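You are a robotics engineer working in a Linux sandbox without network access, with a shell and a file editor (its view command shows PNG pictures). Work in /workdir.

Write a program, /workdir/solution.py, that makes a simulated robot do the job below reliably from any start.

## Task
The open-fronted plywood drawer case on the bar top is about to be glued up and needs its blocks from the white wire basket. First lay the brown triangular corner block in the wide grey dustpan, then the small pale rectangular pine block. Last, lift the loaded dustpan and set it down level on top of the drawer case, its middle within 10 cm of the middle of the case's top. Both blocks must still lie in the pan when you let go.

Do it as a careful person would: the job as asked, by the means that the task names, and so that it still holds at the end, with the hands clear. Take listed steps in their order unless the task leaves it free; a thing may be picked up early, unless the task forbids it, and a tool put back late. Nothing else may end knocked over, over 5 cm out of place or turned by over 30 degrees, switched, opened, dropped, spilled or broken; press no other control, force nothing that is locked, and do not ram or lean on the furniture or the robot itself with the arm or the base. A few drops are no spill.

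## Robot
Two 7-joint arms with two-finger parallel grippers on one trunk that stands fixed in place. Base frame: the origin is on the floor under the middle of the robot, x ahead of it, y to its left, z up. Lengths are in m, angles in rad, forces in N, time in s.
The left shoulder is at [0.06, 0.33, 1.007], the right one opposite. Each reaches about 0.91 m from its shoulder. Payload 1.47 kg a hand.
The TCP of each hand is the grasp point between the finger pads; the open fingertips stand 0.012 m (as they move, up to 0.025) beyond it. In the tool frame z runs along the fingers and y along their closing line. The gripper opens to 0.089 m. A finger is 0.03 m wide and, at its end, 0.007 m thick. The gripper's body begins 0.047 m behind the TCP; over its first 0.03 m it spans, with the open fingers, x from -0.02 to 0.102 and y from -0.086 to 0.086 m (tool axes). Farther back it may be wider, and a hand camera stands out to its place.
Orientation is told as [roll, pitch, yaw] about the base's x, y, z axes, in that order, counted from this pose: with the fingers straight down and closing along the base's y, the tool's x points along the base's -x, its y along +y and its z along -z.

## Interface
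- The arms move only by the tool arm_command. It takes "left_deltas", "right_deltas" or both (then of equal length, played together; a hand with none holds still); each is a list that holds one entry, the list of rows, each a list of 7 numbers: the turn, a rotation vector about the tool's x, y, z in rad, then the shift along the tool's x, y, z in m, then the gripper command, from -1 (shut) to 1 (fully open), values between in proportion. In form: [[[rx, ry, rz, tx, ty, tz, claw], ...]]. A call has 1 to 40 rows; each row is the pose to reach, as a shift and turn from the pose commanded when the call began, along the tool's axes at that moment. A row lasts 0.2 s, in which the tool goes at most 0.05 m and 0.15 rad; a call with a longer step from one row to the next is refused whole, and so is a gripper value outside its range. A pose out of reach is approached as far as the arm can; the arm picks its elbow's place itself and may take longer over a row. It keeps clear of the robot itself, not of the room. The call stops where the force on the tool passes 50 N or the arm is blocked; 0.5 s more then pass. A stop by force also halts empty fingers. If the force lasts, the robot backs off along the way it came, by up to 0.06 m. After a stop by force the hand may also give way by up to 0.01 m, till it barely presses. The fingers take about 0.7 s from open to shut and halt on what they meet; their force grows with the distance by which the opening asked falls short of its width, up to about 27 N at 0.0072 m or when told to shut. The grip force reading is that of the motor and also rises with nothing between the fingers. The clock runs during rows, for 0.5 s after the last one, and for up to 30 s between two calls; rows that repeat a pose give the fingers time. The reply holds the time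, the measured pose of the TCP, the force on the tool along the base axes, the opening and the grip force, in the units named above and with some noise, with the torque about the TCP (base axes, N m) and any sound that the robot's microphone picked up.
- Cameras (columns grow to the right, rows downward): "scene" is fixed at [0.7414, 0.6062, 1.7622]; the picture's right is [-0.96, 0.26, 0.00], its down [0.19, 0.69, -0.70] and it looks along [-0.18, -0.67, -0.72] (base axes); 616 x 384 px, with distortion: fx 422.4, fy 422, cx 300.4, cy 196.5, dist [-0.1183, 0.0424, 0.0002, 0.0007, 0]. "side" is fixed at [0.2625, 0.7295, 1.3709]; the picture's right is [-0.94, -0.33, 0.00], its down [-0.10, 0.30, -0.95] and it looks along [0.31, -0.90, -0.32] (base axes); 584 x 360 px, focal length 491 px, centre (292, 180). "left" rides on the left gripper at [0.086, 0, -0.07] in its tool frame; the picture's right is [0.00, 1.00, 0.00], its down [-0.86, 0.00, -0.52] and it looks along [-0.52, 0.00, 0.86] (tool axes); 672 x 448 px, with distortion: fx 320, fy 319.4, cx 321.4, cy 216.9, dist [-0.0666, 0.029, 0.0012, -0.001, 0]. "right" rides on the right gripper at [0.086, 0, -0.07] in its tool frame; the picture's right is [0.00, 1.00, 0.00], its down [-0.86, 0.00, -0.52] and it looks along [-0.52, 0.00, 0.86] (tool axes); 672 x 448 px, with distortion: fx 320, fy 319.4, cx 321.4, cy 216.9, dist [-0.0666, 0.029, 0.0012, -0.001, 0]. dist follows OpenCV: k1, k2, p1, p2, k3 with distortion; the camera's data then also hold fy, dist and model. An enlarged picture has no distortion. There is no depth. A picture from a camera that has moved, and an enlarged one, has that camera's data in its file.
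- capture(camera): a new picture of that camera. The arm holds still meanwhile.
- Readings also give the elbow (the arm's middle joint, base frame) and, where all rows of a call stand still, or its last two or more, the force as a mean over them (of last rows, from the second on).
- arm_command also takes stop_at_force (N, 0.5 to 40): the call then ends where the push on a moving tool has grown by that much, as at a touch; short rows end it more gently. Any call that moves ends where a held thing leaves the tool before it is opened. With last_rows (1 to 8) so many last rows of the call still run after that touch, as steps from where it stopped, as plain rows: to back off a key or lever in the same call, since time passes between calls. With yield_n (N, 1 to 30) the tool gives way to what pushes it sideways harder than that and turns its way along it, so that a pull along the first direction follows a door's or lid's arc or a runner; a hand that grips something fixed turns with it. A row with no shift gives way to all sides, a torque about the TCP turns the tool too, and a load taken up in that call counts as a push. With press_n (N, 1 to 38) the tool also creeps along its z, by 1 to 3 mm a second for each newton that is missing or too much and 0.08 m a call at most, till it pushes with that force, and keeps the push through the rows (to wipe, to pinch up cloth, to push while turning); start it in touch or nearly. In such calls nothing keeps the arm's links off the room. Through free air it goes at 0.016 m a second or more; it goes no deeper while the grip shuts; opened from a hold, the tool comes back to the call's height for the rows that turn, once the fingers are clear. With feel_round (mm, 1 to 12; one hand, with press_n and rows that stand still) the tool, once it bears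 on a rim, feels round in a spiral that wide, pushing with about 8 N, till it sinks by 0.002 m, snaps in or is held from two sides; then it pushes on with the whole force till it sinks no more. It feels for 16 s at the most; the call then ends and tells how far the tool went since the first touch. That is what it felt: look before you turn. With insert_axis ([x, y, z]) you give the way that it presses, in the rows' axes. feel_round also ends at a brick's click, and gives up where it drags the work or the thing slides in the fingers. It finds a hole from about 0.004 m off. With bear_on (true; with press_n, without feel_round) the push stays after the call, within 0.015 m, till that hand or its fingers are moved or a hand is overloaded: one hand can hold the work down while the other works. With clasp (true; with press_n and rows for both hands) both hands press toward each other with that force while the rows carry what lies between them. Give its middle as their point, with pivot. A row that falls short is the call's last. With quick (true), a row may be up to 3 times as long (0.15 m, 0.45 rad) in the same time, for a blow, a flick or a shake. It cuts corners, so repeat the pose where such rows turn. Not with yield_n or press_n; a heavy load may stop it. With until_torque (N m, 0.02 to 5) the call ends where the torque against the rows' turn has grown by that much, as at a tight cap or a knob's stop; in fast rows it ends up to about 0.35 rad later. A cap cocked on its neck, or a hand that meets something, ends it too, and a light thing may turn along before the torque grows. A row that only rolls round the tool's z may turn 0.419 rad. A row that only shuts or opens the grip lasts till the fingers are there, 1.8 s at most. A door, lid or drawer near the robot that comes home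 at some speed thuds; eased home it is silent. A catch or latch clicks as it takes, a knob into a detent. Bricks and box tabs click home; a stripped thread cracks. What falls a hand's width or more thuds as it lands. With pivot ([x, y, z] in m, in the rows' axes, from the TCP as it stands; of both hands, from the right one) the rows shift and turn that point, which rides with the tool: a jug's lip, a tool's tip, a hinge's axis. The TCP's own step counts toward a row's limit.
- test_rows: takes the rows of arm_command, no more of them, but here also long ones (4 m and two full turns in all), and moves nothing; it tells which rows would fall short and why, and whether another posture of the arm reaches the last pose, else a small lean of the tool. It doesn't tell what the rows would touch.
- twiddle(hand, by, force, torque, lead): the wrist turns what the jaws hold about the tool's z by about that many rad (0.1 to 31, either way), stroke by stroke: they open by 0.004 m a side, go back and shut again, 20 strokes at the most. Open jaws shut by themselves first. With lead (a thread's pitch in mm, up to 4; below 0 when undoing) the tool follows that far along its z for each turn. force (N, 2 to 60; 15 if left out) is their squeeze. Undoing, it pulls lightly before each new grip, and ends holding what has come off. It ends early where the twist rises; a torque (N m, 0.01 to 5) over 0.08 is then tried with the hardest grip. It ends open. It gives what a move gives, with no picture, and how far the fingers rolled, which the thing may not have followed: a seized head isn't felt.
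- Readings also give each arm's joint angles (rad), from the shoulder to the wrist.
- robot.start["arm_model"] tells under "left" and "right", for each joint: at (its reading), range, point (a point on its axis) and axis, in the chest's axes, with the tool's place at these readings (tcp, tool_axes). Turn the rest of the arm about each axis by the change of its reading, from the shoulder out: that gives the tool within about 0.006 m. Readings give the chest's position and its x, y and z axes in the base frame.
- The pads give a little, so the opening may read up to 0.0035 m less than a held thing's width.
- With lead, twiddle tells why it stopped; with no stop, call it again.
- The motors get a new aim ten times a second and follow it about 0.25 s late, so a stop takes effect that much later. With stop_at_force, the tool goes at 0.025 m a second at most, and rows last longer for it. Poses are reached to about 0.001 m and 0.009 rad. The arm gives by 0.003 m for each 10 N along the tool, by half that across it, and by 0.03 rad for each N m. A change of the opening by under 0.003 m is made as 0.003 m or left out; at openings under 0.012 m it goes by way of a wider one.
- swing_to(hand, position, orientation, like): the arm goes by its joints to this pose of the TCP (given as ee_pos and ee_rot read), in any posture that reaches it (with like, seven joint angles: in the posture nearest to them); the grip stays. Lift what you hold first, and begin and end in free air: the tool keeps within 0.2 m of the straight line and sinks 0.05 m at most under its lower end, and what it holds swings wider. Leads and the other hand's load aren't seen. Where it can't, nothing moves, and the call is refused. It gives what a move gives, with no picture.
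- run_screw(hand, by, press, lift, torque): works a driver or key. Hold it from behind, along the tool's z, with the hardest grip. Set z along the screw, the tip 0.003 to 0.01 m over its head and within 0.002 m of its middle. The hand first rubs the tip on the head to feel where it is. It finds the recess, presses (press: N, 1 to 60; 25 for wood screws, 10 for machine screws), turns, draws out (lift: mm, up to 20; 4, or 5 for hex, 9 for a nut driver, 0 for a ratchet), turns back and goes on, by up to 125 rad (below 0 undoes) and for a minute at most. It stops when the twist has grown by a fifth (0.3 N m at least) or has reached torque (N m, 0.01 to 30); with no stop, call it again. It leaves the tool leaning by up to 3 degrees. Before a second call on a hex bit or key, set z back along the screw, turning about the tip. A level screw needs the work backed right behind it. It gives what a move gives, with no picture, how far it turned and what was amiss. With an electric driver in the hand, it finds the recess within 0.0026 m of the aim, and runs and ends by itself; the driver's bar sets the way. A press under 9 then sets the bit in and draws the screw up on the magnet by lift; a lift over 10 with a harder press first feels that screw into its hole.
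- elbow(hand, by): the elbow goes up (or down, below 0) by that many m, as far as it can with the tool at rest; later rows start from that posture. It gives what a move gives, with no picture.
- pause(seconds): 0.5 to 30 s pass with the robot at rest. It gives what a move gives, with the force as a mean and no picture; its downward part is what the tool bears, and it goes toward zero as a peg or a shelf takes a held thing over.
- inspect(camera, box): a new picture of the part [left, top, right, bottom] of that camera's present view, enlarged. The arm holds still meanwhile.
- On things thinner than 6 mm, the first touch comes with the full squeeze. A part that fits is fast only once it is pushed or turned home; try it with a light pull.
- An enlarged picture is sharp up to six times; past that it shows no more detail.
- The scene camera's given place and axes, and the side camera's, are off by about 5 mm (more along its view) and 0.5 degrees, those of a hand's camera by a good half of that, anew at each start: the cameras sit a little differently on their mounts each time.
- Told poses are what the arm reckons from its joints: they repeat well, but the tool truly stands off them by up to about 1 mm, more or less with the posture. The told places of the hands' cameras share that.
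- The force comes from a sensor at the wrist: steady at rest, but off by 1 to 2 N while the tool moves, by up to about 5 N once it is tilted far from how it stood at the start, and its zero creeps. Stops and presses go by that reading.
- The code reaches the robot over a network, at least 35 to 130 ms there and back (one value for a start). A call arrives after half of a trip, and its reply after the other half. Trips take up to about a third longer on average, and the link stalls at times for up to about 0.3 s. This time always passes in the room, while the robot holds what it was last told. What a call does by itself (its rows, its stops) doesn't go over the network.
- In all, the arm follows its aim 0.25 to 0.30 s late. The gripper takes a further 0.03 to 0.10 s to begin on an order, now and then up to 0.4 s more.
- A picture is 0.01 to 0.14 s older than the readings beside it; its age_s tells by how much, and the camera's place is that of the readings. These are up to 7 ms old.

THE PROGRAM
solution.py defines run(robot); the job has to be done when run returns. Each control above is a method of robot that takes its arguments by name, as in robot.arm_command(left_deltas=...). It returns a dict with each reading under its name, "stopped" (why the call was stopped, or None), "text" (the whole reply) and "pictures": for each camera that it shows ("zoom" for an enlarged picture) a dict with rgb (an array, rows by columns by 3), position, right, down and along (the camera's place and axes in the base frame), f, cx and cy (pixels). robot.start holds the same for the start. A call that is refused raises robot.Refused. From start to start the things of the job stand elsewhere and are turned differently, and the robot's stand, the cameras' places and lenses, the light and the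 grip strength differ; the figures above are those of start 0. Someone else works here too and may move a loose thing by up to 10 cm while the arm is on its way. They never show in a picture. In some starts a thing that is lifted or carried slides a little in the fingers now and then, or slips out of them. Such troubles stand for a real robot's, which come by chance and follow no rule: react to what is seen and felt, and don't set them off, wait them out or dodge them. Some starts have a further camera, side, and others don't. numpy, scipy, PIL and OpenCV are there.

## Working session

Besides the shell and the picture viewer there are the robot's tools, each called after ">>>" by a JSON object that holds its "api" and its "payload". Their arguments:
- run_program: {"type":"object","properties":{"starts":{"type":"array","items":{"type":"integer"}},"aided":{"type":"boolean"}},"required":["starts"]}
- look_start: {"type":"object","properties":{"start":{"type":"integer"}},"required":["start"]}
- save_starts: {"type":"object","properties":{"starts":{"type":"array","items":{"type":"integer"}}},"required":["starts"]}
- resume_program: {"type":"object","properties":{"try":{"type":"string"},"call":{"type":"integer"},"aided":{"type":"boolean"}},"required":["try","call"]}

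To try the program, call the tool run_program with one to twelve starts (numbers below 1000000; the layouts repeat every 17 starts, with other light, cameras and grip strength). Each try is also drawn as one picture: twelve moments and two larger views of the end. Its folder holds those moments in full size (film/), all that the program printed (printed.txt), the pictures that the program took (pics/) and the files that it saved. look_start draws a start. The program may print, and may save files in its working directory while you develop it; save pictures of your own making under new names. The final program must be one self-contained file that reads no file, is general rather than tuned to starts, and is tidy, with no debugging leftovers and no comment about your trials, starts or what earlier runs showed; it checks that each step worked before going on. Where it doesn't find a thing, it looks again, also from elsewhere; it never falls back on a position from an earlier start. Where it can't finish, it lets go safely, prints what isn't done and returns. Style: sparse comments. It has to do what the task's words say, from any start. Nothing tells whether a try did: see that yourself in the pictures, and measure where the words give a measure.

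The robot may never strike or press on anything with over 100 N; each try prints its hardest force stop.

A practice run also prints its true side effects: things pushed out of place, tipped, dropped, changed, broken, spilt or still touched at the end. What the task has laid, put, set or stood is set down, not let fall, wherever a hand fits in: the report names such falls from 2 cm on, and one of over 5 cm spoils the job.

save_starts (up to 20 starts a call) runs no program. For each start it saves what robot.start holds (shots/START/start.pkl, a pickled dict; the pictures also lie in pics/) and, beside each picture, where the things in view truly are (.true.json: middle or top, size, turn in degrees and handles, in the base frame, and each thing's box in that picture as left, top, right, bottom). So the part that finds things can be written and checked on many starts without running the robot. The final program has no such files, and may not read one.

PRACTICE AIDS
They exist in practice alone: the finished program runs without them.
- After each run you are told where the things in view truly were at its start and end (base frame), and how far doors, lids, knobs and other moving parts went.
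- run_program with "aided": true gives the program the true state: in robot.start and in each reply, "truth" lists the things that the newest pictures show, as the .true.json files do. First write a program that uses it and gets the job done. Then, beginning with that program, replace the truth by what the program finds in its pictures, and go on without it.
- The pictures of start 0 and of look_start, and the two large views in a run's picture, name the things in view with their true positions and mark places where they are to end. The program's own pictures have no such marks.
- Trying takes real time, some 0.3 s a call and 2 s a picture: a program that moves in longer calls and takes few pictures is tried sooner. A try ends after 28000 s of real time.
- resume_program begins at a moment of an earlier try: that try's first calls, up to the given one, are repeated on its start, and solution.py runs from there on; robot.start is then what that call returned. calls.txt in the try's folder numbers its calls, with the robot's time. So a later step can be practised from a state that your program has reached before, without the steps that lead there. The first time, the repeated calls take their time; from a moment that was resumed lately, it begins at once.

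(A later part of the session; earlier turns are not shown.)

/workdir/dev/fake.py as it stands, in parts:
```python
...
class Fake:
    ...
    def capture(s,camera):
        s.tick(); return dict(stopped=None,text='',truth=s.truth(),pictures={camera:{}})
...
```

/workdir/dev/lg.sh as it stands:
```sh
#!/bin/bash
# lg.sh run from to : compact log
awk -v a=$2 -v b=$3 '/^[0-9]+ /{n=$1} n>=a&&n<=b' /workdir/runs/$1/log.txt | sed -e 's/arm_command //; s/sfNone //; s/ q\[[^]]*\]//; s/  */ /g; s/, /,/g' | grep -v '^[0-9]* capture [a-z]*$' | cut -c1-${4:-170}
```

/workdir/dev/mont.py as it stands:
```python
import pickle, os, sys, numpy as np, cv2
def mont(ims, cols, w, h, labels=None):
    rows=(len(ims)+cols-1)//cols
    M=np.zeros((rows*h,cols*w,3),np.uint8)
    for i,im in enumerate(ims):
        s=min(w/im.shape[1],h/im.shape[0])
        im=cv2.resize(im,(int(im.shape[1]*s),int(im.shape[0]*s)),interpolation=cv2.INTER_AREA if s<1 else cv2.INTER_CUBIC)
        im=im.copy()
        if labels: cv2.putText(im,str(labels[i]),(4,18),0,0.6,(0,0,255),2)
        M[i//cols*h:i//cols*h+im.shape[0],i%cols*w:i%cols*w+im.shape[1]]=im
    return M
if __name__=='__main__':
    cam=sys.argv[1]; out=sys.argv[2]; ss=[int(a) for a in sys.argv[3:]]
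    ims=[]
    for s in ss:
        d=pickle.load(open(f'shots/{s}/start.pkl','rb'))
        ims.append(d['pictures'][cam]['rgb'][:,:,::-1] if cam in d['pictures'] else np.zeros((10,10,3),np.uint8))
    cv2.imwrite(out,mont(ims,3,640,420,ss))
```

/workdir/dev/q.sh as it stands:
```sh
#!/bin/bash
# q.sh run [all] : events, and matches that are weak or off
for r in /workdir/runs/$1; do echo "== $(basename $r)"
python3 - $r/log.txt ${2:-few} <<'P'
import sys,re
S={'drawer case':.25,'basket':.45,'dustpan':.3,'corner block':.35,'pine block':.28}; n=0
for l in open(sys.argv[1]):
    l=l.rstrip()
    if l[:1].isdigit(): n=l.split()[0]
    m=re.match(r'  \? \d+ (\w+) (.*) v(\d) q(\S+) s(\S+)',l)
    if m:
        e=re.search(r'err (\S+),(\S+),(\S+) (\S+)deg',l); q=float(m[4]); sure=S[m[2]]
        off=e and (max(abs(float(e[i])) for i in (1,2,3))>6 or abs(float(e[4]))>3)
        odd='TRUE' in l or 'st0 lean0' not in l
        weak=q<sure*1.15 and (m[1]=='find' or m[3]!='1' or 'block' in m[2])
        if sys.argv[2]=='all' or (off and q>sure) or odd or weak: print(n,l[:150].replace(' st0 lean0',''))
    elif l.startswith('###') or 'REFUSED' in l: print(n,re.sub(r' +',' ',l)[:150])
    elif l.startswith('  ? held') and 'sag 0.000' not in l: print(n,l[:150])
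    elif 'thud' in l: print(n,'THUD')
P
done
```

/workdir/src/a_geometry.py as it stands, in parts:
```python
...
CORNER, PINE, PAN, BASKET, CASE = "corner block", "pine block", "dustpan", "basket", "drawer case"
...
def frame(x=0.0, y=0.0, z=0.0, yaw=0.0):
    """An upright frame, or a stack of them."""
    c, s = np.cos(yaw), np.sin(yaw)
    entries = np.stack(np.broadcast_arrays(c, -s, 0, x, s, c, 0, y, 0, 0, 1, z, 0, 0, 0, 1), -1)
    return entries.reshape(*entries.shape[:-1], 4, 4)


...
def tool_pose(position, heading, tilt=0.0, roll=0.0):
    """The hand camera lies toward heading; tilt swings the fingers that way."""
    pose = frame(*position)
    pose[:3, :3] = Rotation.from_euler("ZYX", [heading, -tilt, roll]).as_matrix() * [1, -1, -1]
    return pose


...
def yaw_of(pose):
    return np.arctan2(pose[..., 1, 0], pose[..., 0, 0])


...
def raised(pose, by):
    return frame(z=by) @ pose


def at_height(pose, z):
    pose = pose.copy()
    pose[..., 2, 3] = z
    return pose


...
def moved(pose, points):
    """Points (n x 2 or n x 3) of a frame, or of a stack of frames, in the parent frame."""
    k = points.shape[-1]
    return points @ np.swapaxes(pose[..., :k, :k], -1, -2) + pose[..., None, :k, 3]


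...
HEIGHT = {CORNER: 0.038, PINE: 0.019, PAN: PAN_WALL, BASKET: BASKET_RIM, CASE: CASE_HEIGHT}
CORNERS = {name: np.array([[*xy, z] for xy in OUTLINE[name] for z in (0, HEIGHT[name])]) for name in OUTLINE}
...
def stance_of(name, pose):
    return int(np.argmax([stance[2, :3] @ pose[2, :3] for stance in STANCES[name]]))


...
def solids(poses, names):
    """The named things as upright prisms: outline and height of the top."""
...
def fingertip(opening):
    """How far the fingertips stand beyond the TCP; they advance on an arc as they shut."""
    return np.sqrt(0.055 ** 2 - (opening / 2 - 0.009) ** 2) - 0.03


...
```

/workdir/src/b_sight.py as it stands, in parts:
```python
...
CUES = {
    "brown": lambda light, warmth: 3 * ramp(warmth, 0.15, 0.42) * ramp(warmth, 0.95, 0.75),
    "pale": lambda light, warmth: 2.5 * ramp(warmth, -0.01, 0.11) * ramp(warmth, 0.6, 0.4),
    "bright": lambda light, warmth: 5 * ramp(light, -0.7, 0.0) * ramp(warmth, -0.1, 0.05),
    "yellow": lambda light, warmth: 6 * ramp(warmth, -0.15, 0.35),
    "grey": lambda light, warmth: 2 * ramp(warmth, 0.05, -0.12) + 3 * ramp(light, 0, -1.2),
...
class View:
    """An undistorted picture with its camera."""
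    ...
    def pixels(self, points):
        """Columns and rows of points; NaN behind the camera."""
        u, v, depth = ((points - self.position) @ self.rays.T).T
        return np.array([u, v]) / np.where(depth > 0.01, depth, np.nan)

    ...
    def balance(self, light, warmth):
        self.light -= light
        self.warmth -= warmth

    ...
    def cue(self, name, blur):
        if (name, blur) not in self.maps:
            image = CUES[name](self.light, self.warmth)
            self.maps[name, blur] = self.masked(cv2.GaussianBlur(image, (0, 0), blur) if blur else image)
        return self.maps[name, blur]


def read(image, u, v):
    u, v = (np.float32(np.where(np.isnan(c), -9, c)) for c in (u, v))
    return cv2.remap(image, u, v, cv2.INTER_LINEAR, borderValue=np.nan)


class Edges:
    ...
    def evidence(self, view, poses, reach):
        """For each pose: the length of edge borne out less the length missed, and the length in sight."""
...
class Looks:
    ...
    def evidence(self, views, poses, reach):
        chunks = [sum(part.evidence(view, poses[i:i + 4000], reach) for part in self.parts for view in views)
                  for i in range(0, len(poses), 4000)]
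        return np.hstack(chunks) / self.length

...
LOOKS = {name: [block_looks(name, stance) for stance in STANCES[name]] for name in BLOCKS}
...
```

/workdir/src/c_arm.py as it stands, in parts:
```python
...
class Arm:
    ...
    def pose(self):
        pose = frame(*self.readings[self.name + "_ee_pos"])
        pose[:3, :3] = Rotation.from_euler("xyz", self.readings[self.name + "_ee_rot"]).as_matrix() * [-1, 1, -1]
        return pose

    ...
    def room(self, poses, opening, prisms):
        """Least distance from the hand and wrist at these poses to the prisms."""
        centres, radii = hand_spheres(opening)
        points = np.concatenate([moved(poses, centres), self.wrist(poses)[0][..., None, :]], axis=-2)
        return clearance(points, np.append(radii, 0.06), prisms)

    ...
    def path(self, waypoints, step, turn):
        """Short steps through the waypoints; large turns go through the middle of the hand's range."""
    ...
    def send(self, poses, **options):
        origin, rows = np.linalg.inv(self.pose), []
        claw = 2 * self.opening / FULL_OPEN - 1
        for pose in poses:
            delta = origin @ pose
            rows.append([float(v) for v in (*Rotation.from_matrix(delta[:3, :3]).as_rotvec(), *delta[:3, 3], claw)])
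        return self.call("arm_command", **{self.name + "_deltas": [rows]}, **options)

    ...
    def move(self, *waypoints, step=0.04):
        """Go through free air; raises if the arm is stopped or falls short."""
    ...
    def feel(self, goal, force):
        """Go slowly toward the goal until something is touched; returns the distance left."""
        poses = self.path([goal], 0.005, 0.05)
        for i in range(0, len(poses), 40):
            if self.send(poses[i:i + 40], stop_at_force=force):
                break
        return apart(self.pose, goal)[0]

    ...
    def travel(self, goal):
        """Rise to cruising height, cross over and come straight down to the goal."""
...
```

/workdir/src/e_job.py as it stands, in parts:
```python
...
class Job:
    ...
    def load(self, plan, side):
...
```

```bash
cd /workdir; dev/q.sh '017_*'; dev/lg.sh 017_start26 25 44 230 | grep -v '?'
```

```text
== 017_start18
8 ### carry dustpan right cost 1.66 grip [-0.041 -0.029 0.033] [90. 10. 0.] open 0.028 goal [ 0.44 -0.354 0.895] -170 () {'onto_case': False}
36 ### load corner block right cost 1.06 grip [-0.025 -0.025 0.024] [135. -10. 0.] open 0.089 goal [ 0.395 -0.419 0.898] -155 (1,) {}
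53   ? 16 find_near dustpan v2 q0.11 s0.63 at [0.375, -0.361, 0.918] yaw-171 err -2,+4,+0 -0.6deg 0.4s
54   ? 17 find_near dustpan v3 q0.25 s1.38 at [0.368, -0.375, 0.918] yaw-169 err -8,-10,+0 +0.6deg 0.5s
57   ? 19 find_near dustpan v2 q0.13 s0.56 at [0.376, -0.355, 0.918] yaw-170 err -0,+10,-0 -0.1deg 0.4s
58   ? 20 find_near dustpan v3 q0.26 s1.31 at [0.369, -0.374, 0.918] yaw-169 err -7,-9,-0 +0.9deg 0.5s
71 ### load pine block right cost 1.93 grip [-0.035 0. 0.029] [ 0. -5. 0.] open 0.057 goal [ 0.379 -0.31 0.898] 10 (0,) {}
103 ### carry dustpan right cost 2.37 grip [-0.041 0.031 0.035] [-90. 40. 0.] open 0.028 goal [ 0.811 -0.488 1.035] 87 () {'onto_case': True}
120   ? 38 find_near drawer case v2 q0.51 s0.87 at [0.809, -0.439, 0.965] yaw88 err -6,+15,-0 +0.7deg 0.2s
133 ### Done: both blocks lie in the pan, which stands on the middle of the case.
== 017_start26
9   ? 5 find pine block v4 q0.30 s3.84 at [0.551, 0.28, 0.91] yaw-2 err +1,-0,+0 -1.8deg 4.3s
9 ### load corner block left cost 3.18 grip [-0.025 -0.025 0.026] [-45. 25. -0.] open 0.089 goal [ 0.492 -0.25 0.898] 6 (1,) {}
15 ### Setback: the corner block has moved.
24   ? 12 find pine block v4 q0.32 s3.78 at [0.554, 0.281, 0.91] yaw-3 err +4,+1,+0 -3.3deg 4.5s
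24 ### drag corner block left cost 5.12 grip [-0.01 -0.012 0.061] [ 31. -20. 0.] open 0.000 goal [0.568 0.166 0.901] -91 () {}
44   ? 19 find pine block v4 q0.29 s3.84 at [0.553, 0.281, 0.91] yaw-4 err +3,+1,+0 -3.6deg 4.9s
44 ### drag corner block left cost 4.89 grip [-0.01 -0.012 0.061] [ 31. -20. 0.] open 0.000 goal [0.568 0.165 0.901] -91 () {}
64   ? 26 find pine block v4 q0.30 s3.84 at [0.553, 0.282, 0.91] yaw-3 err +3,+2,+0 -3.4deg 4.8s
64 ### drag corner block left cost 4.04 grip [-0.014 -0.014 0.062] [ 45. -10. 0.] open 0.000 goal [0.554 0.174 0.901] -90 () {}
84   ? 33 find pine block v4 q0.28 s3.78 at [0.553, 0.281, 0.91] yaw-4 err +3,+1,+0 -4.1deg 4.7s
84 ### drag corner block left cost 3.57 grip [-0.014 -0.014 0.062] [ 45. -10. 0.] open 0.000 goal [0.555 0.173 0.901] -90 () {}
104   ? 40 find pine block v4 q0.30 s3.78 at [0.554, 0.282, 0.91] yaw-4 err +4,+2,+0 -3.7deg 4.9s
104 ### drag corner block left cost 3.65 grip [-0.011 -0.013 0.061] [ 31. -15. 0.] open 0.000 goal [0.574 0.162 0.901] -91 () {}
124   ? 47 find pine block v4 q0.33 s3.78 at [0.553, 0.282, 0.91] yaw-4 err +3,+2,+0 -3.8deg 4.8s
124 ### drag corner block left cost 3.40 grip [-0.011 -0.013 0.061] [ 31. -15. 0.] open 0.000 goal [0.575 0.161 0.901] -91 () {}
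144   ? 54 find pine block v4 q0.31 s3.78 at [0.553, 0.281, 0.91] yaw-4 err +3,+1,+0 -3.9deg 4.8s
144 ### drag corner block left cost 3.29 grip [-0.022 -0.014 0.061] [150. -15. -0.] open 0.000 goal [0.576 0.161 0.901] -90 () {}
164   ? 61 find pine block v4 q0.31 s3.84 at [0.552, 0.28, 0.91] yaw-2 err +2,+0,+0 -1.9deg 2.4s
164 ### load corner block left cost 3.24 grip [-0.025 -0.025 0.025] [-45. 20. 0.] open 0.089 goal [ 0.492 -0.25 0.898] 6 (1,) {}
196   ? 71 find pine block v4 q0.31 s3.72 at [0.552, 0.28, 0.91] yaw-1 err +2,-0,+0 -1.2deg 4.7s
196 ### load pine block left cost 1.83 grip [0. 0. 0.03] [ 0. 15. 0.] open 0.057 goal [ 0.517 -0.173 0.898] -69 (0,) {}
228 ### carry dustpan right cost 3.52 grip [-0.041 0.031 0.035] [-90. 40. 0.] open 0.028 goal [ 0.869 -0.218 1.035] 92 () {'onto_case': True}
235   ? 83 find_near dustpan v2 q0.25 s1.33 at [0.491, -0.214, 0.918] yaw-174 err +4,+3,+0 +0.2deg 0.4s
236   ? 84 find_near dustpan v3 q0.25 s2.10 at [0.491, -0.216, 0.918] yaw-173 err +4,+2,+0 +0.5deg 0.5s
239 ### Setback: the right hand met something on its way.
249 ### carry dustpan right cost 5.53 grip [-0.041 0.031 0.035] [-90. 40. 0.] open 0.028 goal [ 0.869 -0.219 1.035] 92 () {'onto_case': True}
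256   ? 92 find_near dustpan v2 q0.24 s1.31 at [0.49, -0.211, 0.918] yaw-172 err +3,+3,-0 -0.1deg 0.4s
257   ? 93 find_near dustpan v3 q0.26 s2.10 at [0.491, -0.213, 0.918] yaw-171 err +4,+1,-0 +0.5deg 0.5s
268   ? 95 find_near drawer case v2 q0.51 s1.02 at [0.893, -0.181, 0.965] yaw92 err +8,-1,-0 -0.0deg 0.2s
281 ### Done: both blocks lie in the pan, which stands on the middle of the case.
== 017_start30
8   ? 5 find pine block v4 q0.25 s3.84 at [0.549, 0.28, 0.91] yaw-1 err -1,+0,+0 -1.0deg 4.6s
16 ### load corner block left cost 3.06 grip [-0.025 -0.025 0.026] [-45. 25. -0.] open 0.089 goal [ 0.546 -0.247 0.898] -11 (-1,) {}
22 ### Setback: the corner block has moved.
31   ? 13 find pine block v4 q0.25 s3.79 at [0.549, 0.283, 0.91] yaw0 err -1,+3,+0 +0.3deg 4.7s
39 ### load corner block left cost 5.50 grip [-0.025 -0.025 0.042] [135. 10. 0.] open 0.089 goal [ 0.449 -0.242 0.898] -176 (1,) {}
70   ? 23 find pine block v4 q0.27 s3.72 at [0.55, 0.28, 0.91] yaw-1 err -0,+0,+0 -0.9deg 4.9s
78 ### load corner block right cost 0.91 grip [-0.025 -0.025 0.021] [135. -0. 0.] open 0.089 goal [ 0.539 -0.27 0.898] -101 (-1,) {}
95   ? 28 find_near dustpan v2 q0.33 s1.28 at [0.499, -0.23, 0.918] yaw93 err +5,+11,-0 -1.3deg 0.3s
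110   ? 34 find pine block v4 q0.29 s3.78 at [0.55, 0.28, 0.91] yaw-1 err -0,+0,+0 -1.5deg 4.6s
110 ### load pine block left cost 2.81 grip [0.01 0. 0.031] [ 0. 20. 0.] open 0.057 goal [ 0.437 -0.256 0.898] -71 (0,) {}
142 ### carry dustpan right cost 1.29 grip [-0.068 0. 0.04 ] [ 0. 45. 0.] open 0.040 goal [ 0.858 -0.207 1.035] -8 () {'onto_case': True}
149   ? 46 find_near dustpan v2 q0.44 s1.32 at [0.497, -0.23, 0.918] yaw93 err +4,+12,-0 -1.2deg 0.4s
160   ? 48 find_near drawer case v2 q0.45 s1.02 at [0.896, -0.209, 0.965] yaw-108 err -0,+8,-0 -0.1deg 0.2s
173 ### Done: both blocks lie in the pan, which stands on the middle of the case.
== 017_start31
8 ### carry dustpan right cost 1.02 grip [-0.041 -0.029 0.033] [90. 10. 0.] open 0.028 goal [ 0.54 -0.148 0.895] -65 () {'onto_case': False}
22   ? held sag 0.032 at [0.558, -0.305, 0.954] yaw-64 st0 lean0 err -4,-1,+2 -0.1deg
36 ### load corner block left cost 2.72 grip [-0.025 -0.025 0.026] [-45. 25. -0.] open 0.089 goal [ 0.546 -0.203 0.898] -50 (-1,) {}
67 ### load pine block left cost 3.99 grip [0.02 0. 0.031] [ 0. 25. 0.] open 0.057 goal [ 0.608 -0.172 0.898] -65 (0,) {}
99 ### carry dustpan right cost 3.05 grip [-0.041 -0.031 0.035] [90. 40. -0.] open 0.028 goal [ 0.856 -0.187 1.035] -75 () {'onto_case': True}
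114   ? held sag 0.024 at [0.565, -0.205, 1.109] yaw-65 st0 lean0 err -13,-5,+3 -1.3deg
130 ### Done: both blocks lie in the pan, which stands on the middle of the case.
25 swing_to right n0 t65.9 p[0.4193,-0.5605,1.3797] r[ 0. 57. -146.] e1.30 gap0.0888 F[0.1,-0.8,0.1] T[0.06,0.02,0.09] 
26 swing_to left n0 t67.9 p[0.5039,0.2056,1.182] r[ 0. -20. 120.] e1.27 gap0.0888 F[-0.5,0.5,0.3] T[-0.07,-0.08,-0.01] 
27 left n2 t68.9 p[0.5029,0.2056,1.1124] r[ 0. -20. 120.] e1.28 gap0.0 F[-1.0,0.3,0.6] T[-0.06,-0.13,-0.03] 
29 left n19 sf5 t73.6 p[0.5041,0.2064,1.0216] r[ -0. -20. 120.] e1.29 gap0.0 F[-0.5,0.1,0.3] T[-0.03,-0.06,-0.01] 
31 left n1 t74.6 p[0.5019,0.2038,1.0214] r[ 0. -20. 119.] e1.29 gap0.0 F[-0.6,0.2,0.3] T[-0.04,-0.08,-0.01] 
32 left n14 sf3 t77.8 p[0.5022,0.2026,0.9669] r[ 0. -20. 119.] e1.28 gap0.0 F[-0.9,0.5,0.7] T[-0.01,-0.09,-0.04] stopped in row 13 (left hand): the force on the tool changed by as much as was asked; the 
33 left n26 t83.7 p[0.5545,0.1731,0.9461] r[ 0. -20. 119.] e1.26 gap0.0 F[-0.5,0.0,0.2] T[-0.02,-0.06,0.0] 
34 left n7 t85.7 p[0.5544,0.1735,1.0061] r[ 0. -20. 119.] e1.26 gap0.0 F[-0.7,0.3,0.0] T[-0.04,-0.1,-0.03] 
35 left n5 t87.3 p[0.5547,0.1733,1.1683] r[ -8. -11. 122.] e1.27 gap0.0 F[-0.3,0.3,-0.7] T[-0.02,-0.05,-0.01] 
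36 swing_to left n0 t89.2 p[0.45,0.2596,1.4101] r[ -0. 57. 180.] e1.27 gap0.0 F[-0.1,0.4,-0.2] T[-0.01,-0.02,-0.04] 
37 left n1 t90.7 p[0.45,0.2597,1.4102] r[ -0. 57. 180.] e1.27 gap0.0888 F[-0.2,0.4,-0.4] T[-0.02,-0.05,-0.06] 
39 left n4 t92.2 p[0.4297,0.2597,1.3599] r[ 0. 32. -180.] e1.30 gap0.0888 F[-0.5,0.6,0.2] T[-0.07,-0.02,-0.04] 
41 swing_to right n0 t95.0 p[0.4503,-0.2597,1.4102] r[ 0. 57. 180.] e1.27 gap0.0888 F[-0.2,-0.8,-0.3] T[0.06,-0.06,0.1] 
43 right n4 t96.6 p[0.4291,-0.26,1.36] r[ -0. 32. 180.] e1.30 gap0.0888 F[0.6,-0.2,-0.1] T[0.03,0.05,0.03] 
### drag corner block left cost 4.89 grip [-0.01 -0.012 0.061] [ 31. -20. 0.] open 0.000 goal [0.568 0.165 0.901] -91 () {}
```

```bash
cd /workdir; grep -B1 -E '~ corner' runs/017_start26/log.txt | grep '~' | head -12; grep -E ' n(26|2[0-9]) sfNone' runs/017_start26/log.txt | cut -c1-110,150-260 | head -8; dev/lg.sh 017_start26 229 240 250 | grep -v '? '; dev/lg.sh 017_start26 250 262 250 | grep -v '? '; grep -E '\? (7[4-9]|8[0-4]) ' runs/017_start26/log.txt | cut -c1-150
```

```text
      ~ corner block [0.512, 0.194, 0.92] yaw -92.0 tilt 0 z [0.901, 0.939]
      ~ corner block [0.516, 0.192, 0.92] yaw -91.0 tilt 0 z [0.901, 0.939]
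      ~ corner block [0.518, 0.19, 0.92] yaw -91.0 tilt 0 z [0.901, 0.939]
      ~ corner block [0.52, 0.188, 0.92] yaw -91.0 tilt 0 z [0.901, 0.939]
      ~ corner block [0.572, 0.16, 0.92] yaw -78.0 tilt 0 z [0.901, 0.939]
      ~ corner block [0.573, 0.161, 0.94] yaw -78.0 tilt 0 z [0.921, 0.959]
      ~ corner block [0.574, 0.161, 1.105] yaw -78.0 tilt 0 z [1.085, 1.124]
      ~ corner block [0.574, 0.16, 1.175] yaw -78.0 tilt 0 z [1.155, 1.194]
      ~ corner block [0.494, -0.249, 1.164] yaw 8.0 tilt 18 z [1.125, 1.203]
      ~ corner block [0.491, -0.25, 1.078] yaw 7.0 tilt 6 z [1.052, 1.104]
      ~ corner block [0.491, -0.25, 1.076] yaw 7.0 tilt 6 z [1.051, 1.102]
      ~ corner block [0.49, -0.249, 0.973] yaw 7.0 tilt 0 z [0.953, 0.992]
33 arm_command left n26 sfNone t83.7 p[0.5545, 0.1731, 0.9461] r[  0. -20. 119.] q[0.5, 0.4, -0.2, 1.6, -0.1, 2] T[-0.02, -0.06, 0.0]  
53 arm_command left n26 sfNone t127.8 p[0.5552, 0.1727, 0.9482] r[ -0. -20. 119.] q[0.5, 0.4, -0.1, 1.5, -0.2,.0] T[-0.05, -0.09, -0.02]  
73 arm_command left n21 sfNone t170.4 p[0.5405, 0.1883, 0.9606] r[ -0. -10. 135.] q[0.4, 0.2, -0.0, 1.8, -0.1,.9] T[-0.02, -0.05, 0.01]  
93 arm_command left n21 sfNone t211.9 p[0.5428, 0.1863, 0.9594] r[  0. -10. 135.] q[0.4, 0.2, -0.1, 1.7, -0.1,0.2] T[0.01, -0.07, -0.01]  
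113 arm_command left n26 sfNone t255.8 p[0.559, 0.172, 0.9493] r[  0. -15. 120.] q[0.4, 0.4, -0.0, 1.6, -0.2, 6] T[-0.06, -0.13, -0.01]  
133 arm_command left n26 sfNone t299.9 p[0.5608, 0.1707, 0.9508] r[  0. -15. 120.] q[0.4, 0.4, -0.0, 1.6, -0.20.5] T[-0.06, -0.09, 0.0]  
153 arm_command left n26 sfNone t343.4 p[0.5607, 0.1806, 0.9663] r[  -0.  -15. -121.] q[0.1, 0.2, 0.1, 1.7, 0.5.4] T[0.09, 0.04, 0.0]  
266 arm_command right n29 sfNone t550.0 p[0.8407, -0.2625, 1.1435] r[   0.   40. -178.] q[0.2, 0.7, -0.1, 0.9,-0.8, -4.1] T[-0.29, 0.06, 0.03]  
229 swing_to left n0 t485.0 p[0.4196,0.5605,1.3807] r[ 0. 57. 146.] e1.30 gap0.0888 F[0.5,0.0,-0.2] T[0.0,0.05,-0.02] 
230 swing_to right n0 t488.0 p[0.6011,-0.2736,1.1704] r[ -0. 40. -84.] e1.26 gap0.0888 F[-0.1,-0.5,0.2] T[0.04,-0.02,-0.01] 
231 right n2 t489.1 p[0.6015,-0.2744,1.0942] r[ 0. 40. -83.] e1.27 gap0.0276 F[0.4,-0.5,-0.1] T[0.06,0.04,0.03] 
233 right n24 sf5 t494.9 p[0.5974,-0.2719,0.9762] r[ -0. 40. -84.] e1.26 gap0.0276 F[0.3,-0.3,0.1] T[0.02,0.02,0.03] 
237 right n1 t497.2 p[0.5988,-0.272,0.9766] r[ 0. 40. -83.] e1.26 gap0.0276 F[0.4,-0.2,0.2] T[0.01,0.03,0.03] 
238 right n13 sf5 t500.4 p[0.595,-0.2398,0.9386] r[ -0. 40. -84.] e1.26 gap0.0276 F[0.3,-0.5,0.5] T[0.02,0.02,0.01] stopped in row 13 (right hand): the force on the tool changed by as much as was asked; the 
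 ~ corner block [0.492,-0.245,0.918] yaw 8.0 tilt 0 z [0.898,0.937]
 ~ dustpan [0.549,-0.205,0.927] yaw -172.0 tilt 0 z [0.895,0.959]
 ~ pine block [0.514,-0.17,0.908] yaw -67.0 tilt 0 z [0.898,0.918]
239 right n7 t502.4 p[0.5985,-0.2787,0.9847] r[ -0. 40. -84.] e1.26 gap0.0276 F[0.1,-0.3,0.3] T[0.0,0.0,0.0] 
### Setback: the right hand met something on its way.
240 swing_to left n0 t505.2 p[0.4495,0.2595,1.4103] r[ -0. 57. 180.] e1.27 gap0.0888 F[0.2,0.7,0.0] T[-0.04,0.04,-0.07] 
250 swing_to left n0 t522.0 p[0.4195,0.5605,1.3797] r[ -0. 57. 145.] e1.30 gap0.0888 F[0.3,-0.2,-0.1] T[0.02,0.05,0.01] 
251 swing_to right n0 t525.0 p[0.602,-0.267,1.1698] r[ 0. 40. -82.] e1.25 gap0.0884 F[0.1,-0.8,-0.1] T[0.08,0.01,0.0] 
252 right n2 t526.0 p[0.6009,-0.2671,1.0949] r[ -0. 40. -83.] e1.27 gap0.0284 F[-0.2,-0.5,0.3] T[0.03,-0.03,-0.02] 
254 right n24 sf5 t531.8 p[0.5988,-0.2653,0.9763] r[ -0. 40. -82.] e1.26 gap0.0284 F[0.2,-0.5,0.1] T[0.04,0.02,0.01] 
258 right n1 t534.1 p[0.5989,-0.2655,0.9768] r[ -0. 40. -82.] e1.26 gap0.0284 F[0.2,-0.3,0.2] T[0.01,0.01,0.01] 
259 right n13 sf5 t537.3 p[0.5935,-0.2253,0.9296] r[ 0. 40. -82.] e1.26 gap0.0284 F[0.3,-0.5,0.3] T[0.02,0.02,0.01] 
 ~ corner block [0.492,-0.241,0.918] yaw 9.0 tilt 0 z [0.898,0.937]
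 ~ dustpan [0.547,-0.199,0.927] yaw -171.0 tilt 0 z [0.895,0.959]
 ~ pine block [0.512,-0.166,0.908] yaw -66.0 tilt 0 z [0.898,0.918]
260 right n1 t538.3 p[0.594,-0.2262,0.9296] r[ 0. 40. -82.] e1.26 gap0.0028 F[0.1,-1.3,-0.2] T[0.04,0.06,0.08] 
 ~ corner block [0.49,-0.24,0.918] yaw 9.0 tilt 0 z [0.898,0.937]
 ~ pine block [0.512,-0.164,0.908] yaw -67.0 tilt 0 z [0.898,0.918]
261 right n6 t540.2 p[0.594,-0.226,0.9554] r[ 1. 40. -82.] e1.27 gap0.0032 F[0.1,-0.4,-3.4] T[-0.03,-0.35,0.0] 
 ~ corner block [0.49,-0.239,0.942] yaw 8.0 tilt 1 z [0.922,0.961]
 ~ dustpan [0.546,-0.198,0.952] yaw -173.0 tilt 1 z [0.916,0.987]
 ~ pine block [0.512,-0.163,0.932] yaw -67.0 tilt 1 z [0.922,0.942]
262 right n10 t542.8 p[0.5947,-0.2261,1.1448] r[ 0. 40. -82.] e1.27 gap0.0032 F[0.3,-0.4,-3.7] T[0.0,-0.32,0.02] 
 ~ corner block [0.49,-0.239,1.132] yaw 9.0 tilt 0 z [1.113,1.151]
 ~ dustpan [0.547,-0.198,1.142] yaw -172.0 tilt 1 z [1.107,1.176]
 ~ pine block [0.512,-0.164,1.122] yaw -67.0 tilt 0 z [1.113,1.132]
  ? 74 find_near dustpan v1 q0.52 s0.75 at [0.488, -0.22, 0.918] yaw-174 st0 lean0 err +1,-2,+0 +0.4deg 0.2s
  ? 75 find_near dustpan v1 q0.33 s0.55 at [0.489, -0.219, 0.918] yaw-174 st0 lean0 err +1,-1,+0 +0.4deg 0.3s
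  ? 76 find drawer case v4 q0.53 s3.29 at [0.888, -0.178, 0.965] yaw92 st0 lean0 err +3,+2,-0 +0.2deg 0.4s
  ? 77 find basket v4 q0.82 s2.94 at [0.553, 0.212, 0.972] yaw0 st0 lean0 err +3,+2,-0 +0.0deg 0.4s
  ? 78 find dustpan v4 q0.44 s3.38 at [0.49, -0.217, 0.918] yaw-174 st0 lean0 err +2,+1,+0 +0.4deg 3.4s
  ? 79 find corner block v4 q0.65 s4.21 at [0.481, -0.266, 0.917] yaw6 st0 lean0 err +3,+1,-0 +0.3deg 0.4s
  ? 80 find pine block v4 q0.64 s3.83 at [0.519, -0.173, 0.907] yaw-68 st0 lean0 err +4,+1,-0 +0.9deg 0.4s
  ? 81 find_near dustpan v1 q0.36 s0.92 at [0.487, -0.215, 0.918] yaw-174 st0 lean0 err -1,+3,+0 +0.4deg 0.2s
  ? 82 find_near dustpan v1 q0.18 s0.48 at [0.487, -0.219, 0.918] yaw-173 st0 lean0 err -0,-1,+0 +1.3deg 0.3s
  ? 83 find_near dustpan v2 q0.25 s1.33 at [0.491, -0.214, 0.918] yaw-174 st0 lean0 err +4,+3,+0 +0.2deg 0.4s
  ? 84 find_near dustpan v3 q0.25 s2.10 at [0.491, -0.216, 0.918] yaw-173 st0 lean0 err +4,+2,+0 +0.5deg 0.5s
```

```bash
cd /workdir; cat > dev/w.py <<'E'
import sys,time,glob,pickle,os; sys.path.insert(0,'/workdir/dev')
from mont import mont
for f in ('a_geometry','b_sight','b_track'): exec(open(f'/workdir/src/{f}.py').read())
def load_view(f):
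    d=pickle.load(open(f,'rb')); v=View(d['picture']); v.balance(*d['colour']); v.position=d['position']
    v.hidden=np.unpackbits(d['hidden'])[:v.hidden.size].reshape(v.hidden.shape).copy(); v.picture=d['picture']; v.file=f; return v
def load_find(run,k):
    run=glob.glob(f'/workdir/runs/{run}')[0]; d=pickle.load(open(f'{run}/f{int(k):03d}.pkl','rb')); d['V']=[load_view(f'{run}/{f}') for f in d['views']]; return d
def undist(p):
    K=np.array([[p['f'],0,p['cx']],[0,p['fy'],p['cy']],[0,0,1]]); return cv2.undistort(p['rgb'],K,np.array(p['dist']))[:,:,::-1].copy()
def show(v,q):
    if q=='rgb': return undist(v.picture)
    m=v.cue(q,0) if q in CUES else (v.light+2.2)*1.8 if q=='light' else (v.warmth+0.25)*10
    im=cv2.applyColorMap(np.clip(np.nan_to_num(m)*50,0,255).astype(np.uint8),cv2.COLORMAP_TURBO); im[v.hidden>0]//=2; im[v.hidden>0]+=60; return im
def crop(v,name,pose,q,size=330,dots=True):
    u=v.pixels(moved(pose,CORNERS[name])).T; c=u.mean(0); h=max(np.ptp(u,axis=0).max()*0.8,30)
    if not np.isfinite(h+c).all(): return np.zeros((size,size,3),np.uint8)
    s=size/2/h; im=cv2.warpAffine(show(v,q),np.array([[s,0,size/2-s*c[0]],[0,s,size/2-s*c[1]]]),(size,size),flags=cv2.INTER_CUBIC)
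    for p in (u-c)*s+size/2 if dots else []: cv2.circle(im,(int(p[0]),int(p[1])),2,(0,0,255),-1)
    return im
if __name__=='__main__':
    ims=[];L=[]; qs=sys.argv[1].split(',')
    for a in sys.argv[2:]:
        d=load_find(*a.split(':')); n=d['name']; pose=d['true'] if d['true'] is not None else d['pose']; looks=LOOKS[n][stance_of(n,pose)]
        for q in qs:
            for v in d['V']:
                e=[p.evidence(v,d['pose'][None],0.003)[:,0] for p in looks.parts]
                ims.append(crop(v,n,d['pose'],q)); L.append(' '.join(f'{a/max(b,1e-6):.2f}' for a,b in e))
    cv2.imwrite('/workdir/dev/m1.png',mont(ims,max(4,min(len(ims),4*(len(ims)>12)+4)),240,240,L))
E
python3 dev/w.py rgb,pale,bright,warmth 017_start30:5 017_start26:33
```

```text
(no output)
```

View /workdir/dev/m1.png

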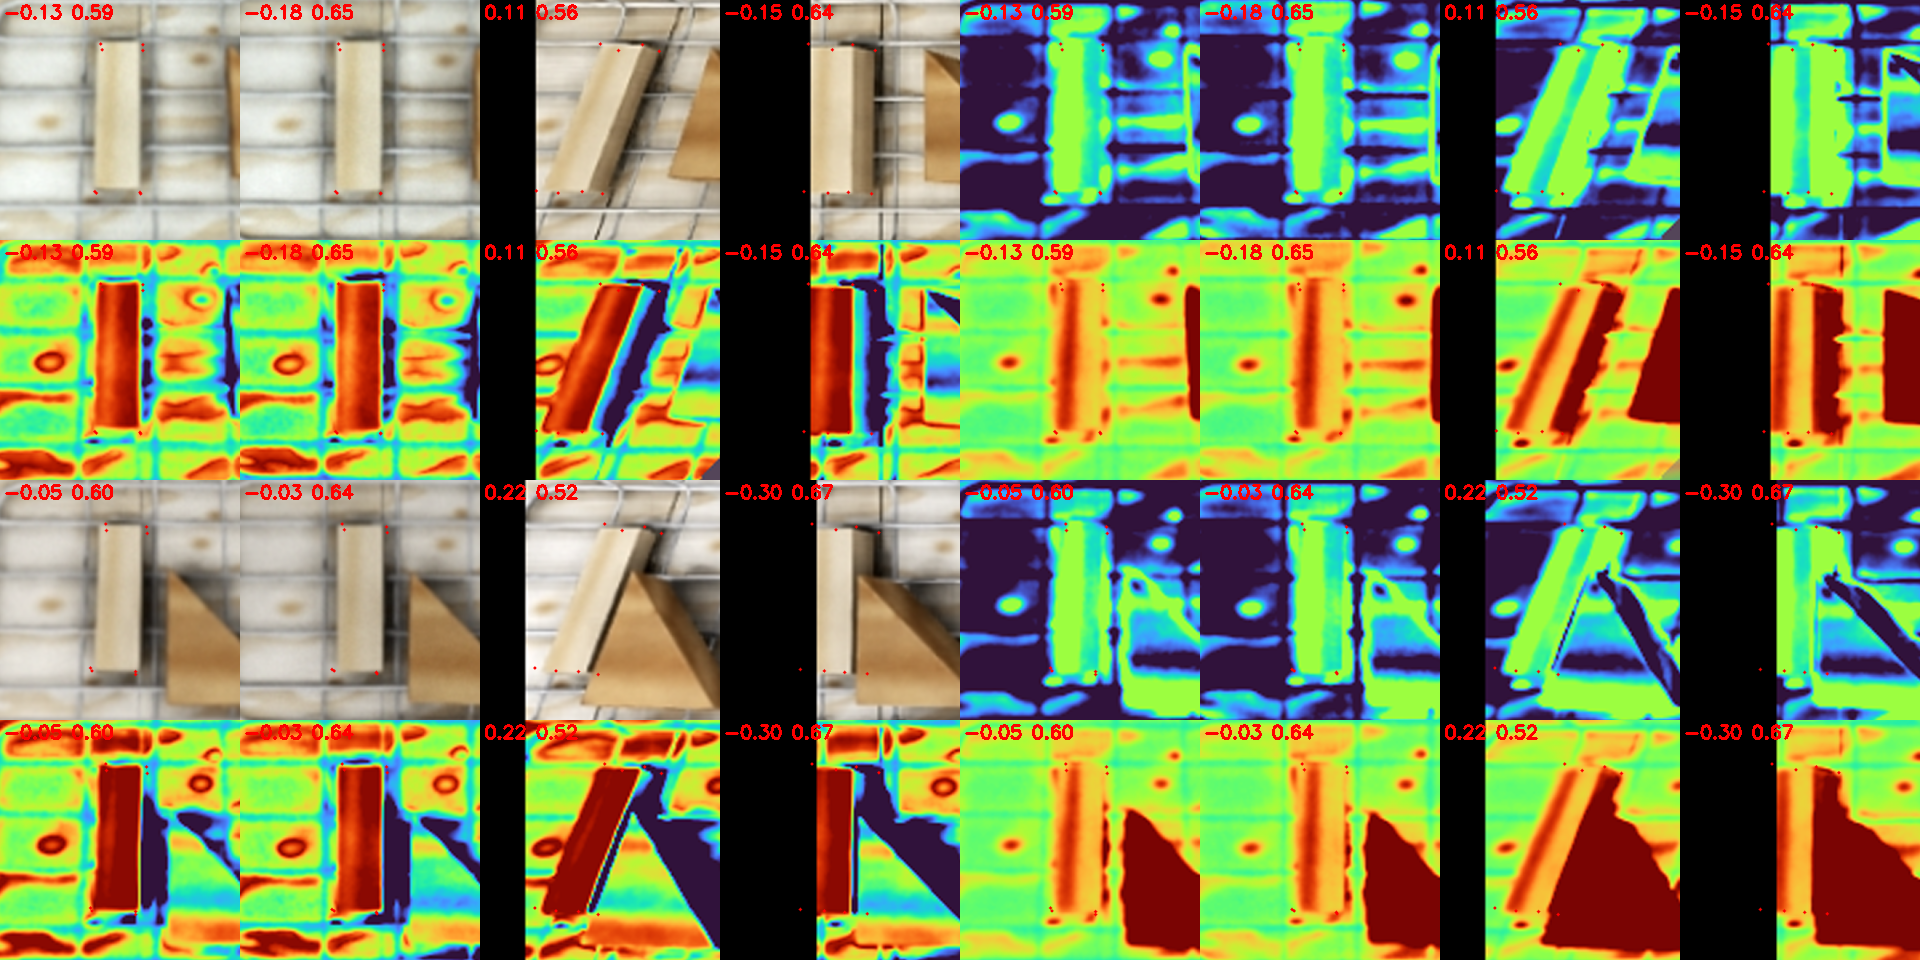

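```bash
cd /workdir; cat > dev/x2.py <<'E'
def run(robot):
    readings=dict(robot.start); NM={'corner block':CORNER,'pine block':PINE,'freezer basket':BASKET}
    arm=Arm(robot,'left',readings); r=robot.capture(camera='scene'); readings['truth']=r['truth']
    def T():
        D={NM[t['name']]:t for t in readings['truth'] if t['name'] in NM}
        return {k:frame(*t['centre'][:2],t['foot_top_z'][0],np.radians(t['yaw'])) for k,t in D.items()},D
    def say(tag):
        P,D=T(); c=D[CORNER]; print(tag,np.round(arm.pose[:3,3],4).tolist(),'F',readings['left_contact_force'],c['centre'],c['yaw'],c['tilt'])
    arm.opening=0.0
    def drag(pt,heading,tilt,roll,by,press,n=3):
        readings['truth']=robot.capture(camera='scene')['truth']; P,D=T(); top=moved(P[CORNER],np.array([[*pt,HEIGHT[CORNER]]]))[0]
        tool=tool_pose(top,*np.radians([heading,tilt,roll]))@frame(z=-fingertip(0))
        print('--',pt,heading,tilt,roll,by,press,'room %.3f'%arm.room(tool,0.0,solids(P,[BASKET])))
        arm.travel(at_height(tool,1.12)); arm.move(raised(tool,0.03),step=0.02); arm.feel(raised(tool,-0.01),3)
        s=arm.pose; ax=(-s[2,:3]).tolist()
        arm.send([s]*10,press_n=press,insert_axis=ax,bear_on=True); say('pressed')
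        for i in range(n):
            arm.send(arm.path([frame(*np.divide(by,n))@arm.pose],0.004,0.05),press_n=press,insert_axis=ax,bear_on=True); say('  ')
        arm.move(at_height(arm.pose,1.12))
    drag((-0.0167,-0.0167),-60,-20,0,(0.018,-0.01),5)
    drag((-0.0167,-0.0167),-60,-20,0,(0.018,-0.01),12)
    drag((-0.0167,-0.0167),-90,0,15,(0.018,-0.0),5)
E
cat src/a_geometry.py src/c_arm.py dev/x2.py > solution.py; python3 - <<'E'
exec(open('/workdir/src/a_geometry.py').read())
t=tool_pose((0,0,0),*np.radians([-90,0,15])); print(t[:3,2])
E
```

```text
[ 2.58819045e-01  2.77555756e-17 -9.65925826e-01]
```

```bash
cd /workdir; sed -i 's/-90,0,15,/-90,0,-15,/' dev/x2.py; cat src/a_geometry.py src/c_arm.py dev/x2.py > solution.py
```

```text
(no output)
```

>>> {"api": "resume_program", "payload": {"try": "017_start26", "call": 25, "aided": true}}

```text
start 26: the program ran to its end; ended at 107 s after 31 calls; force stops 0; side effects: none; picture: runs/018_start26/film.png
truly, at the start (base frame, m): corner block middle [0.55, 0.14, 0.92], turned -90.0 degrees; dustpan middle [0.55, -0.211, 0.927], turned -174.0 degrees; pine block middle [0.55, 0.28, 0.91], turned 0.0 degrees; plywood drawer case middle [0.885, -0.18, 0.965], turned -88.0 degrees; dishwasher start button middle [0.4, -0.27, 0.819], slid to -0.0 (shut 0.0, open 0.002); rinse program button middle [0.4, -0.126, 0.815], slid to -0.0 (shut 0.0, open 0.002); freezer basket middle [0.55, 0.21, 0.98], turned 0.0 degrees
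truly, at the end (base frame, m): corner block middle [0.527, 0.194, 0.92], turned -92.0 degrees; dustpan middle [0.55, -0.211, 0.927], turned -174.0 degrees; pine block middle [0.55, 0.28, 0.91], turned 0.0 degrees; plywood drawer case middle [0.885, -0.18, 0.965], turned -88.0 degrees; freezer basket middle [0.55, 0.21, 0.98], turned 0.0 degrees; tape hook middle [0.583, 0.438, 0.917], slid to -0.0 (shut 0.0, open 0.6); tape measure lock middle [0.63, 0.434, 0.917], slid to 0.0 (shut 0.0, open 0.013); tape measure middle [0.618, 0.481, 0.917], turned -90.0 degrees; started screw middle [0.798, 0.008, 1.051], slid to 0.0001 (shut 0.0, open 0.016); heavy program button middle [0.4, -0.008, 0.815], slid to -0.0 (shut 0.0, open 0.002); normal program button middle [0.4, -0.032, 0.815], slid to -0.0 (shut 0.0, open 0.002); eco program button middle [0.4, -0.055, 0.815], slid to -0.0 (shut 0.0, open 0.002); battery pack middle [0.852, 0.398, 0.933], turned 0.0 degrees; glass program button middle [0.4, -0.079, 0.815], slid to -0.0 (shut 0.0, open 0.002)
truly, parts that move: dishwasher start button slides from 0 (shut) to 2 (open) mm: -0 at the start, -0 to -0 on the way, -0 at the end; rinse program button slides from 0 (shut) to 2 (open) mm: -0 at the start, -0 to -0 on the way, -0 at the end; started screw slides from 0 (shut) to 16 (open) mm: 0.1 at the start, 0.1 to 0.1 on the way, 0.1 at the end; tape hook slides from 0 (shut) to 600 (open) mm: -0 at the start, -0 to -0 on the way, -0 at the end; tape measure lock slides from 0 (shut) to 13 (open) mm: 0 at the start, 0 to 0 on the way, 0 at the end; heavy program button slides from 0 (shut) to 2 (open) mm: -0 at the start, -0 to -0 on the way, -0 at the end; normal program button slides from 0 (shut) to 2 (open) mm: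 -0 at the start, -0 to -0 on the way, -0 at the end; eco program button slides from 0 (shut) to 2 (open) mm: -0 at the start, -0 to -0 on the way, -0 at the end
-- (-0.0167, -0.0167) -60 -20 0 (0.018, -0.01) 5 room 0.007
pressed [0.5005, 0.2037, 0.967] F [-2.2, 0.6, 4.2] [0.512, 0.194, 0.92] -92.0 0
   [0.506, 0.1991, 0.9668] F [-1.9, -1.3, 4.9] [0.512, 0.195, 0.92] -92.0 0
   [0.5127, 0.1963, 0.9658] F [-1.8, -0.3, 3.7] [0.512, 0.194, 0.92] -92.0 1
   [0.5178, 0.1942, 0.964] F [-1.0, 0.3, 2.1] [0.513, 0.194, 0.92] -92.0 0
-- (-0.0167, -0.0167) -60 -20 0 (0.018, -0.01) 12 room 0.008
pressed [0.502, 0.2038, 0.967] F [-3.2, 1.9, 10.7] [0.513, 0.194, 0.92] -92.0 1
   [0.5076, 0.198, 0.968] F [-4.5, -2.0, 12.7] [0.516, 0.191, 0.919] -92.0 13
   [0.5134, 0.194, 0.9674] F [-4.2, -3.2, 10.9] [0.517, 0.189, 0.919] -93.0 20
   [0.5197, 0.1913, 0.9651] F [-3.5, -1.7, 9.0] [0.517, 0.189, 0.919] -93.0 20
-- (-0.0167, -0.0167) -90 0 -15 (0.018, -0.0) 5 room 0.013
pressed [0.5036, 0.2113, 0.9636] F [-2.3, 0.3, 6.0] [0.513, 0.194, 0.92] -92.0 0
   [0.5083, 0.2113, 0.9635] F [-4.3, -0.6, 7.0] [0.516, 0.194, 0.92] -92.0 0
   [0.5145, 0.2113, 0.9635] F [-3.7, -0.2, 5.1] [0.522, 0.194, 0.92] -92.0 0
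   [0.5212, 0.2112, 0.9634] F [-3.3, -0.5, 5.5] [0.527, 0.194, 0.92] -92.0 0
```

```bash
cd /workdir; cat > dev/x2.py <<'E'
def run(robot):
    readings=dict(robot.start); NM={'corner block':CORNER,'pine block':PINE,'freezer basket':BASKET}
    arm=Arm(robot,'left',readings); readings['truth']=robot.capture(camera='scene')['truth']
    def T():
        D={NM[t['name']]:t for t in readings['truth'] if t['name'] in NM}
        return {k:frame(*t['centre'][:2],t['foot_top_z'][0],np.radians(t['yaw'])) for k,t in D.items()},D
    arm.opening=0.0
    def drag(name,heading,tilt,roll,by,press):
        P,D=T(); c=moved(P[name],CORNERS[name]); top=[*c[:,:2].mean(0),c[:,2].max()]
        tool=tool_pose(top,*np.radians([heading,tilt,roll]))
        low=np.array([-0.015*np.sign(tool[2,0].round(3)),-0.007*np.sign(tool[2,1].round(3)),fingertip(0)])
        tool=tool@frame(*-low); room=min(arm.room(t,0.0,solids(P,[BASKET])) for t in (tool,frame(*by)@tool))
        if room<0.002: return print('no room',name,heading,tilt,roll,by)
        arm.travel(at_height(tool,1.12)); arm.move(raised(tool,0.02),step=0.02); left=arm.feel(raised(tool,-0.01),3)
        s=arm.pose; arm.send([s]*10+arm.path([frame(*by)@s],0.004,0.05),press_n=press,insert_axis=(-s[2,:3]).tolist())
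        Q,D=T(); d=(moved(Q[name],CORNERS[name])-c).mean(0)
        print(name[:4],'h',heading,'t',tilt,'r',roll,by,'N',press,'left %.3f'%left,'moved',np.round(d[:2],3),'dyaw %.0f'%np.degrees(yaw_of(Q[name])-yaw_of(P[name])),'tilt',D[name]['tilt'],'F',readings['left_contact_force'])
        arm.move(at_height(arm.pose,1.12))
    drag(CORNER,-90,0,-15,(0.03,-0.015),5)
    drag(CORNER,-90,0,0,(0.0,-0.025),5)
    drag(CORNER,-90,0,-10,(0.0,-0.025),5)
    drag(CORNER,-90,0,-10,(0.0,0.025),8)
    drag(CORNER,-90,-15,0,(0.0,-0.025),5)
    drag(CORNER,-90,15,0,(0.0,0.025),5)
    drag(CORNER,-90,15,0,(0.025,0.0),5)
    drag(CORNER,-90,0,10,(-0.025,0),8)
    drag(CORNER,-90,0,0,(0.025,0),8)
    drag(PINE,0,0,20,(0,0.03),5)
    drag(PINE,0,0,20,(0,-0.03),5)
    drag(PINE,0,0,-10,(0.025,0),5)
    drag(PINE,0,0,0,(-0.025,0),5)
E
cat src/a_geometry.py src/c_arm.py dev/x2.py > solution.py
```

```text
(no output)
```

>>> {"api": "resume_program", "payload": {"try": "017_start26", "call": 25, "aided": true}}

```text
start 26: the program ran to its end; ended at 142 s after 37 calls; force stops 0; side effects: none; picture: runs/019_start26/film.png
truly, at the start (base frame, m): corner block middle [0.55, 0.14, 0.92], turned -90.0 degrees; dustpan middle [0.55, -0.211, 0.927], turned -174.0 degrees; pine block middle [0.55, 0.28, 0.91], turned 0.0 degrees; plywood drawer case middle [0.885, -0.18, 0.965], turned -88.0 degrees; dishwasher start button middle [0.4, -0.27, 0.819], slid to -0.0 (shut 0.0, open 0.002); rinse program button middle [0.4, -0.126, 0.815], slid to -0.0 (shut 0.0, open 0.002); freezer basket middle [0.55, 0.21, 0.98], turned 0.0 degrees
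truly, at the end (base frame, m): corner block middle [0.582, 0.182, 0.92], turned -94.0 degrees; dustpan middle [0.55, -0.211, 0.927], turned -174.0 degrees; pine block middle [0.55, 0.28, 0.91], turned 0.0 degrees; plywood drawer case middle [0.885, -0.18, 0.965], turned -88.0 degrees; freezer basket middle [0.55, 0.21, 0.98], turned 0.0 degrees; started screw middle [0.798, 0.008, 1.051], slid to 0.0001 (shut 0.0, open 0.016); tape hook middle [0.583, 0.438, 0.917], slid to -0.0 (shut 0.0, open 0.6); tape measure lock middle [0.63, 0.434, 0.917], slid to 0.0 (shut 0.0, open 0.013); tape measure middle [0.618, 0.481, 0.917], turned -90.0 degrees; battery pack middle [0.852, 0.398, 0.933], turned 0.0 degrees
truly, parts that move: dishwasher start button slides from 0 (shut) to 2 (open) mm: -0 at the start, -0 to -0 on the way, -0 at the end; rinse program button slides from 0 (shut) to 2 (open) mm: -0 at the start, -0 to -0 on the way, -0 at the end; tape hook slides from 0 (shut) to 600 (open) mm: -0 at the start, -0 to -0 on the way, -0 at the end; tape measure lock slides from 0 (shut) to 13 (open) mm: 0 at the start, 0 to 0 on the way, 0 at the end; short bar clamp trigger turns from 0 (shut) to 24 (open) degrees: -0 at the start, -0 to -0 on the way, -0 at the end; short bar clamp release button slides from 0 (shut) to 3 (open) mm: -0 at the start, -0 to -0 on the way, -0 at the end; short bar clamp jaw slides from 0 (shut) to 167 (open) mm: 15 at the start, 15 to 15 on the way, 15 at the end; started screw slides from 0 (shut) to 16 (open) mm: 0.1 at the start, 0.1 to 0.1 on the way, 0.1 at the end
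corn h -90 t 0 r -15 (0.03, -0.015) N 5 left 0.009 moved [ 0.025 -0.013] dyaw -3 tilt 0 F [-1.5, 1.0, 5.3]
corn h -90 t 0 r 0 (0.0, -0.025) N 5 left 0.010 moved [ 0.003 -0.021] dyaw 7 tilt 0 F [-1.1, 2.9, 5.7]
corn h -90 t 0 r -10 (0.0, -0.025) N 5 left 0.009 moved [ 0.    -0.023] dyaw 0 tilt 0 F [-0.8, 0.7, 5.3]
corn h -90 t 0 r -10 (0.0, 0.025) N 8 left 0.010 moved [0.001 0.019] dyaw -2 tilt 0 F [-0.8, -5.1, 8.8]
no room corner block -90 -15 0 (0.0, -0.025)
corn h -90 t 15 r 0 (0.0, 0.025) N 5 left 0.010 moved [0.001 0.023] dyaw 0 tilt 0 F [0.2, -0.1, 4.5]
corn h -90 t 15 r 0 (0.025, 0.0) N 5 left 0.010 moved [0.019 0.   ] dyaw -1 tilt 0 F [-3.3, -0.1, 5.0]
no room corner block -90 0 10 (-0.025, 0)
corn h -90 t 0 r 0 (0.025, 0) N 8 left 0.010 moved [ 0.023 -0.001] dyaw -3 tilt 0 F [-5.2, -0.2, 8.7]
no room pine block 0 0 20 (0, 0.03)
no room pine block 0 0 20 (0, -0.03)
no room pine block 0 0 -10 (0.025, 0)
no room pine block 0 0 0 (-0.025, 0)
```

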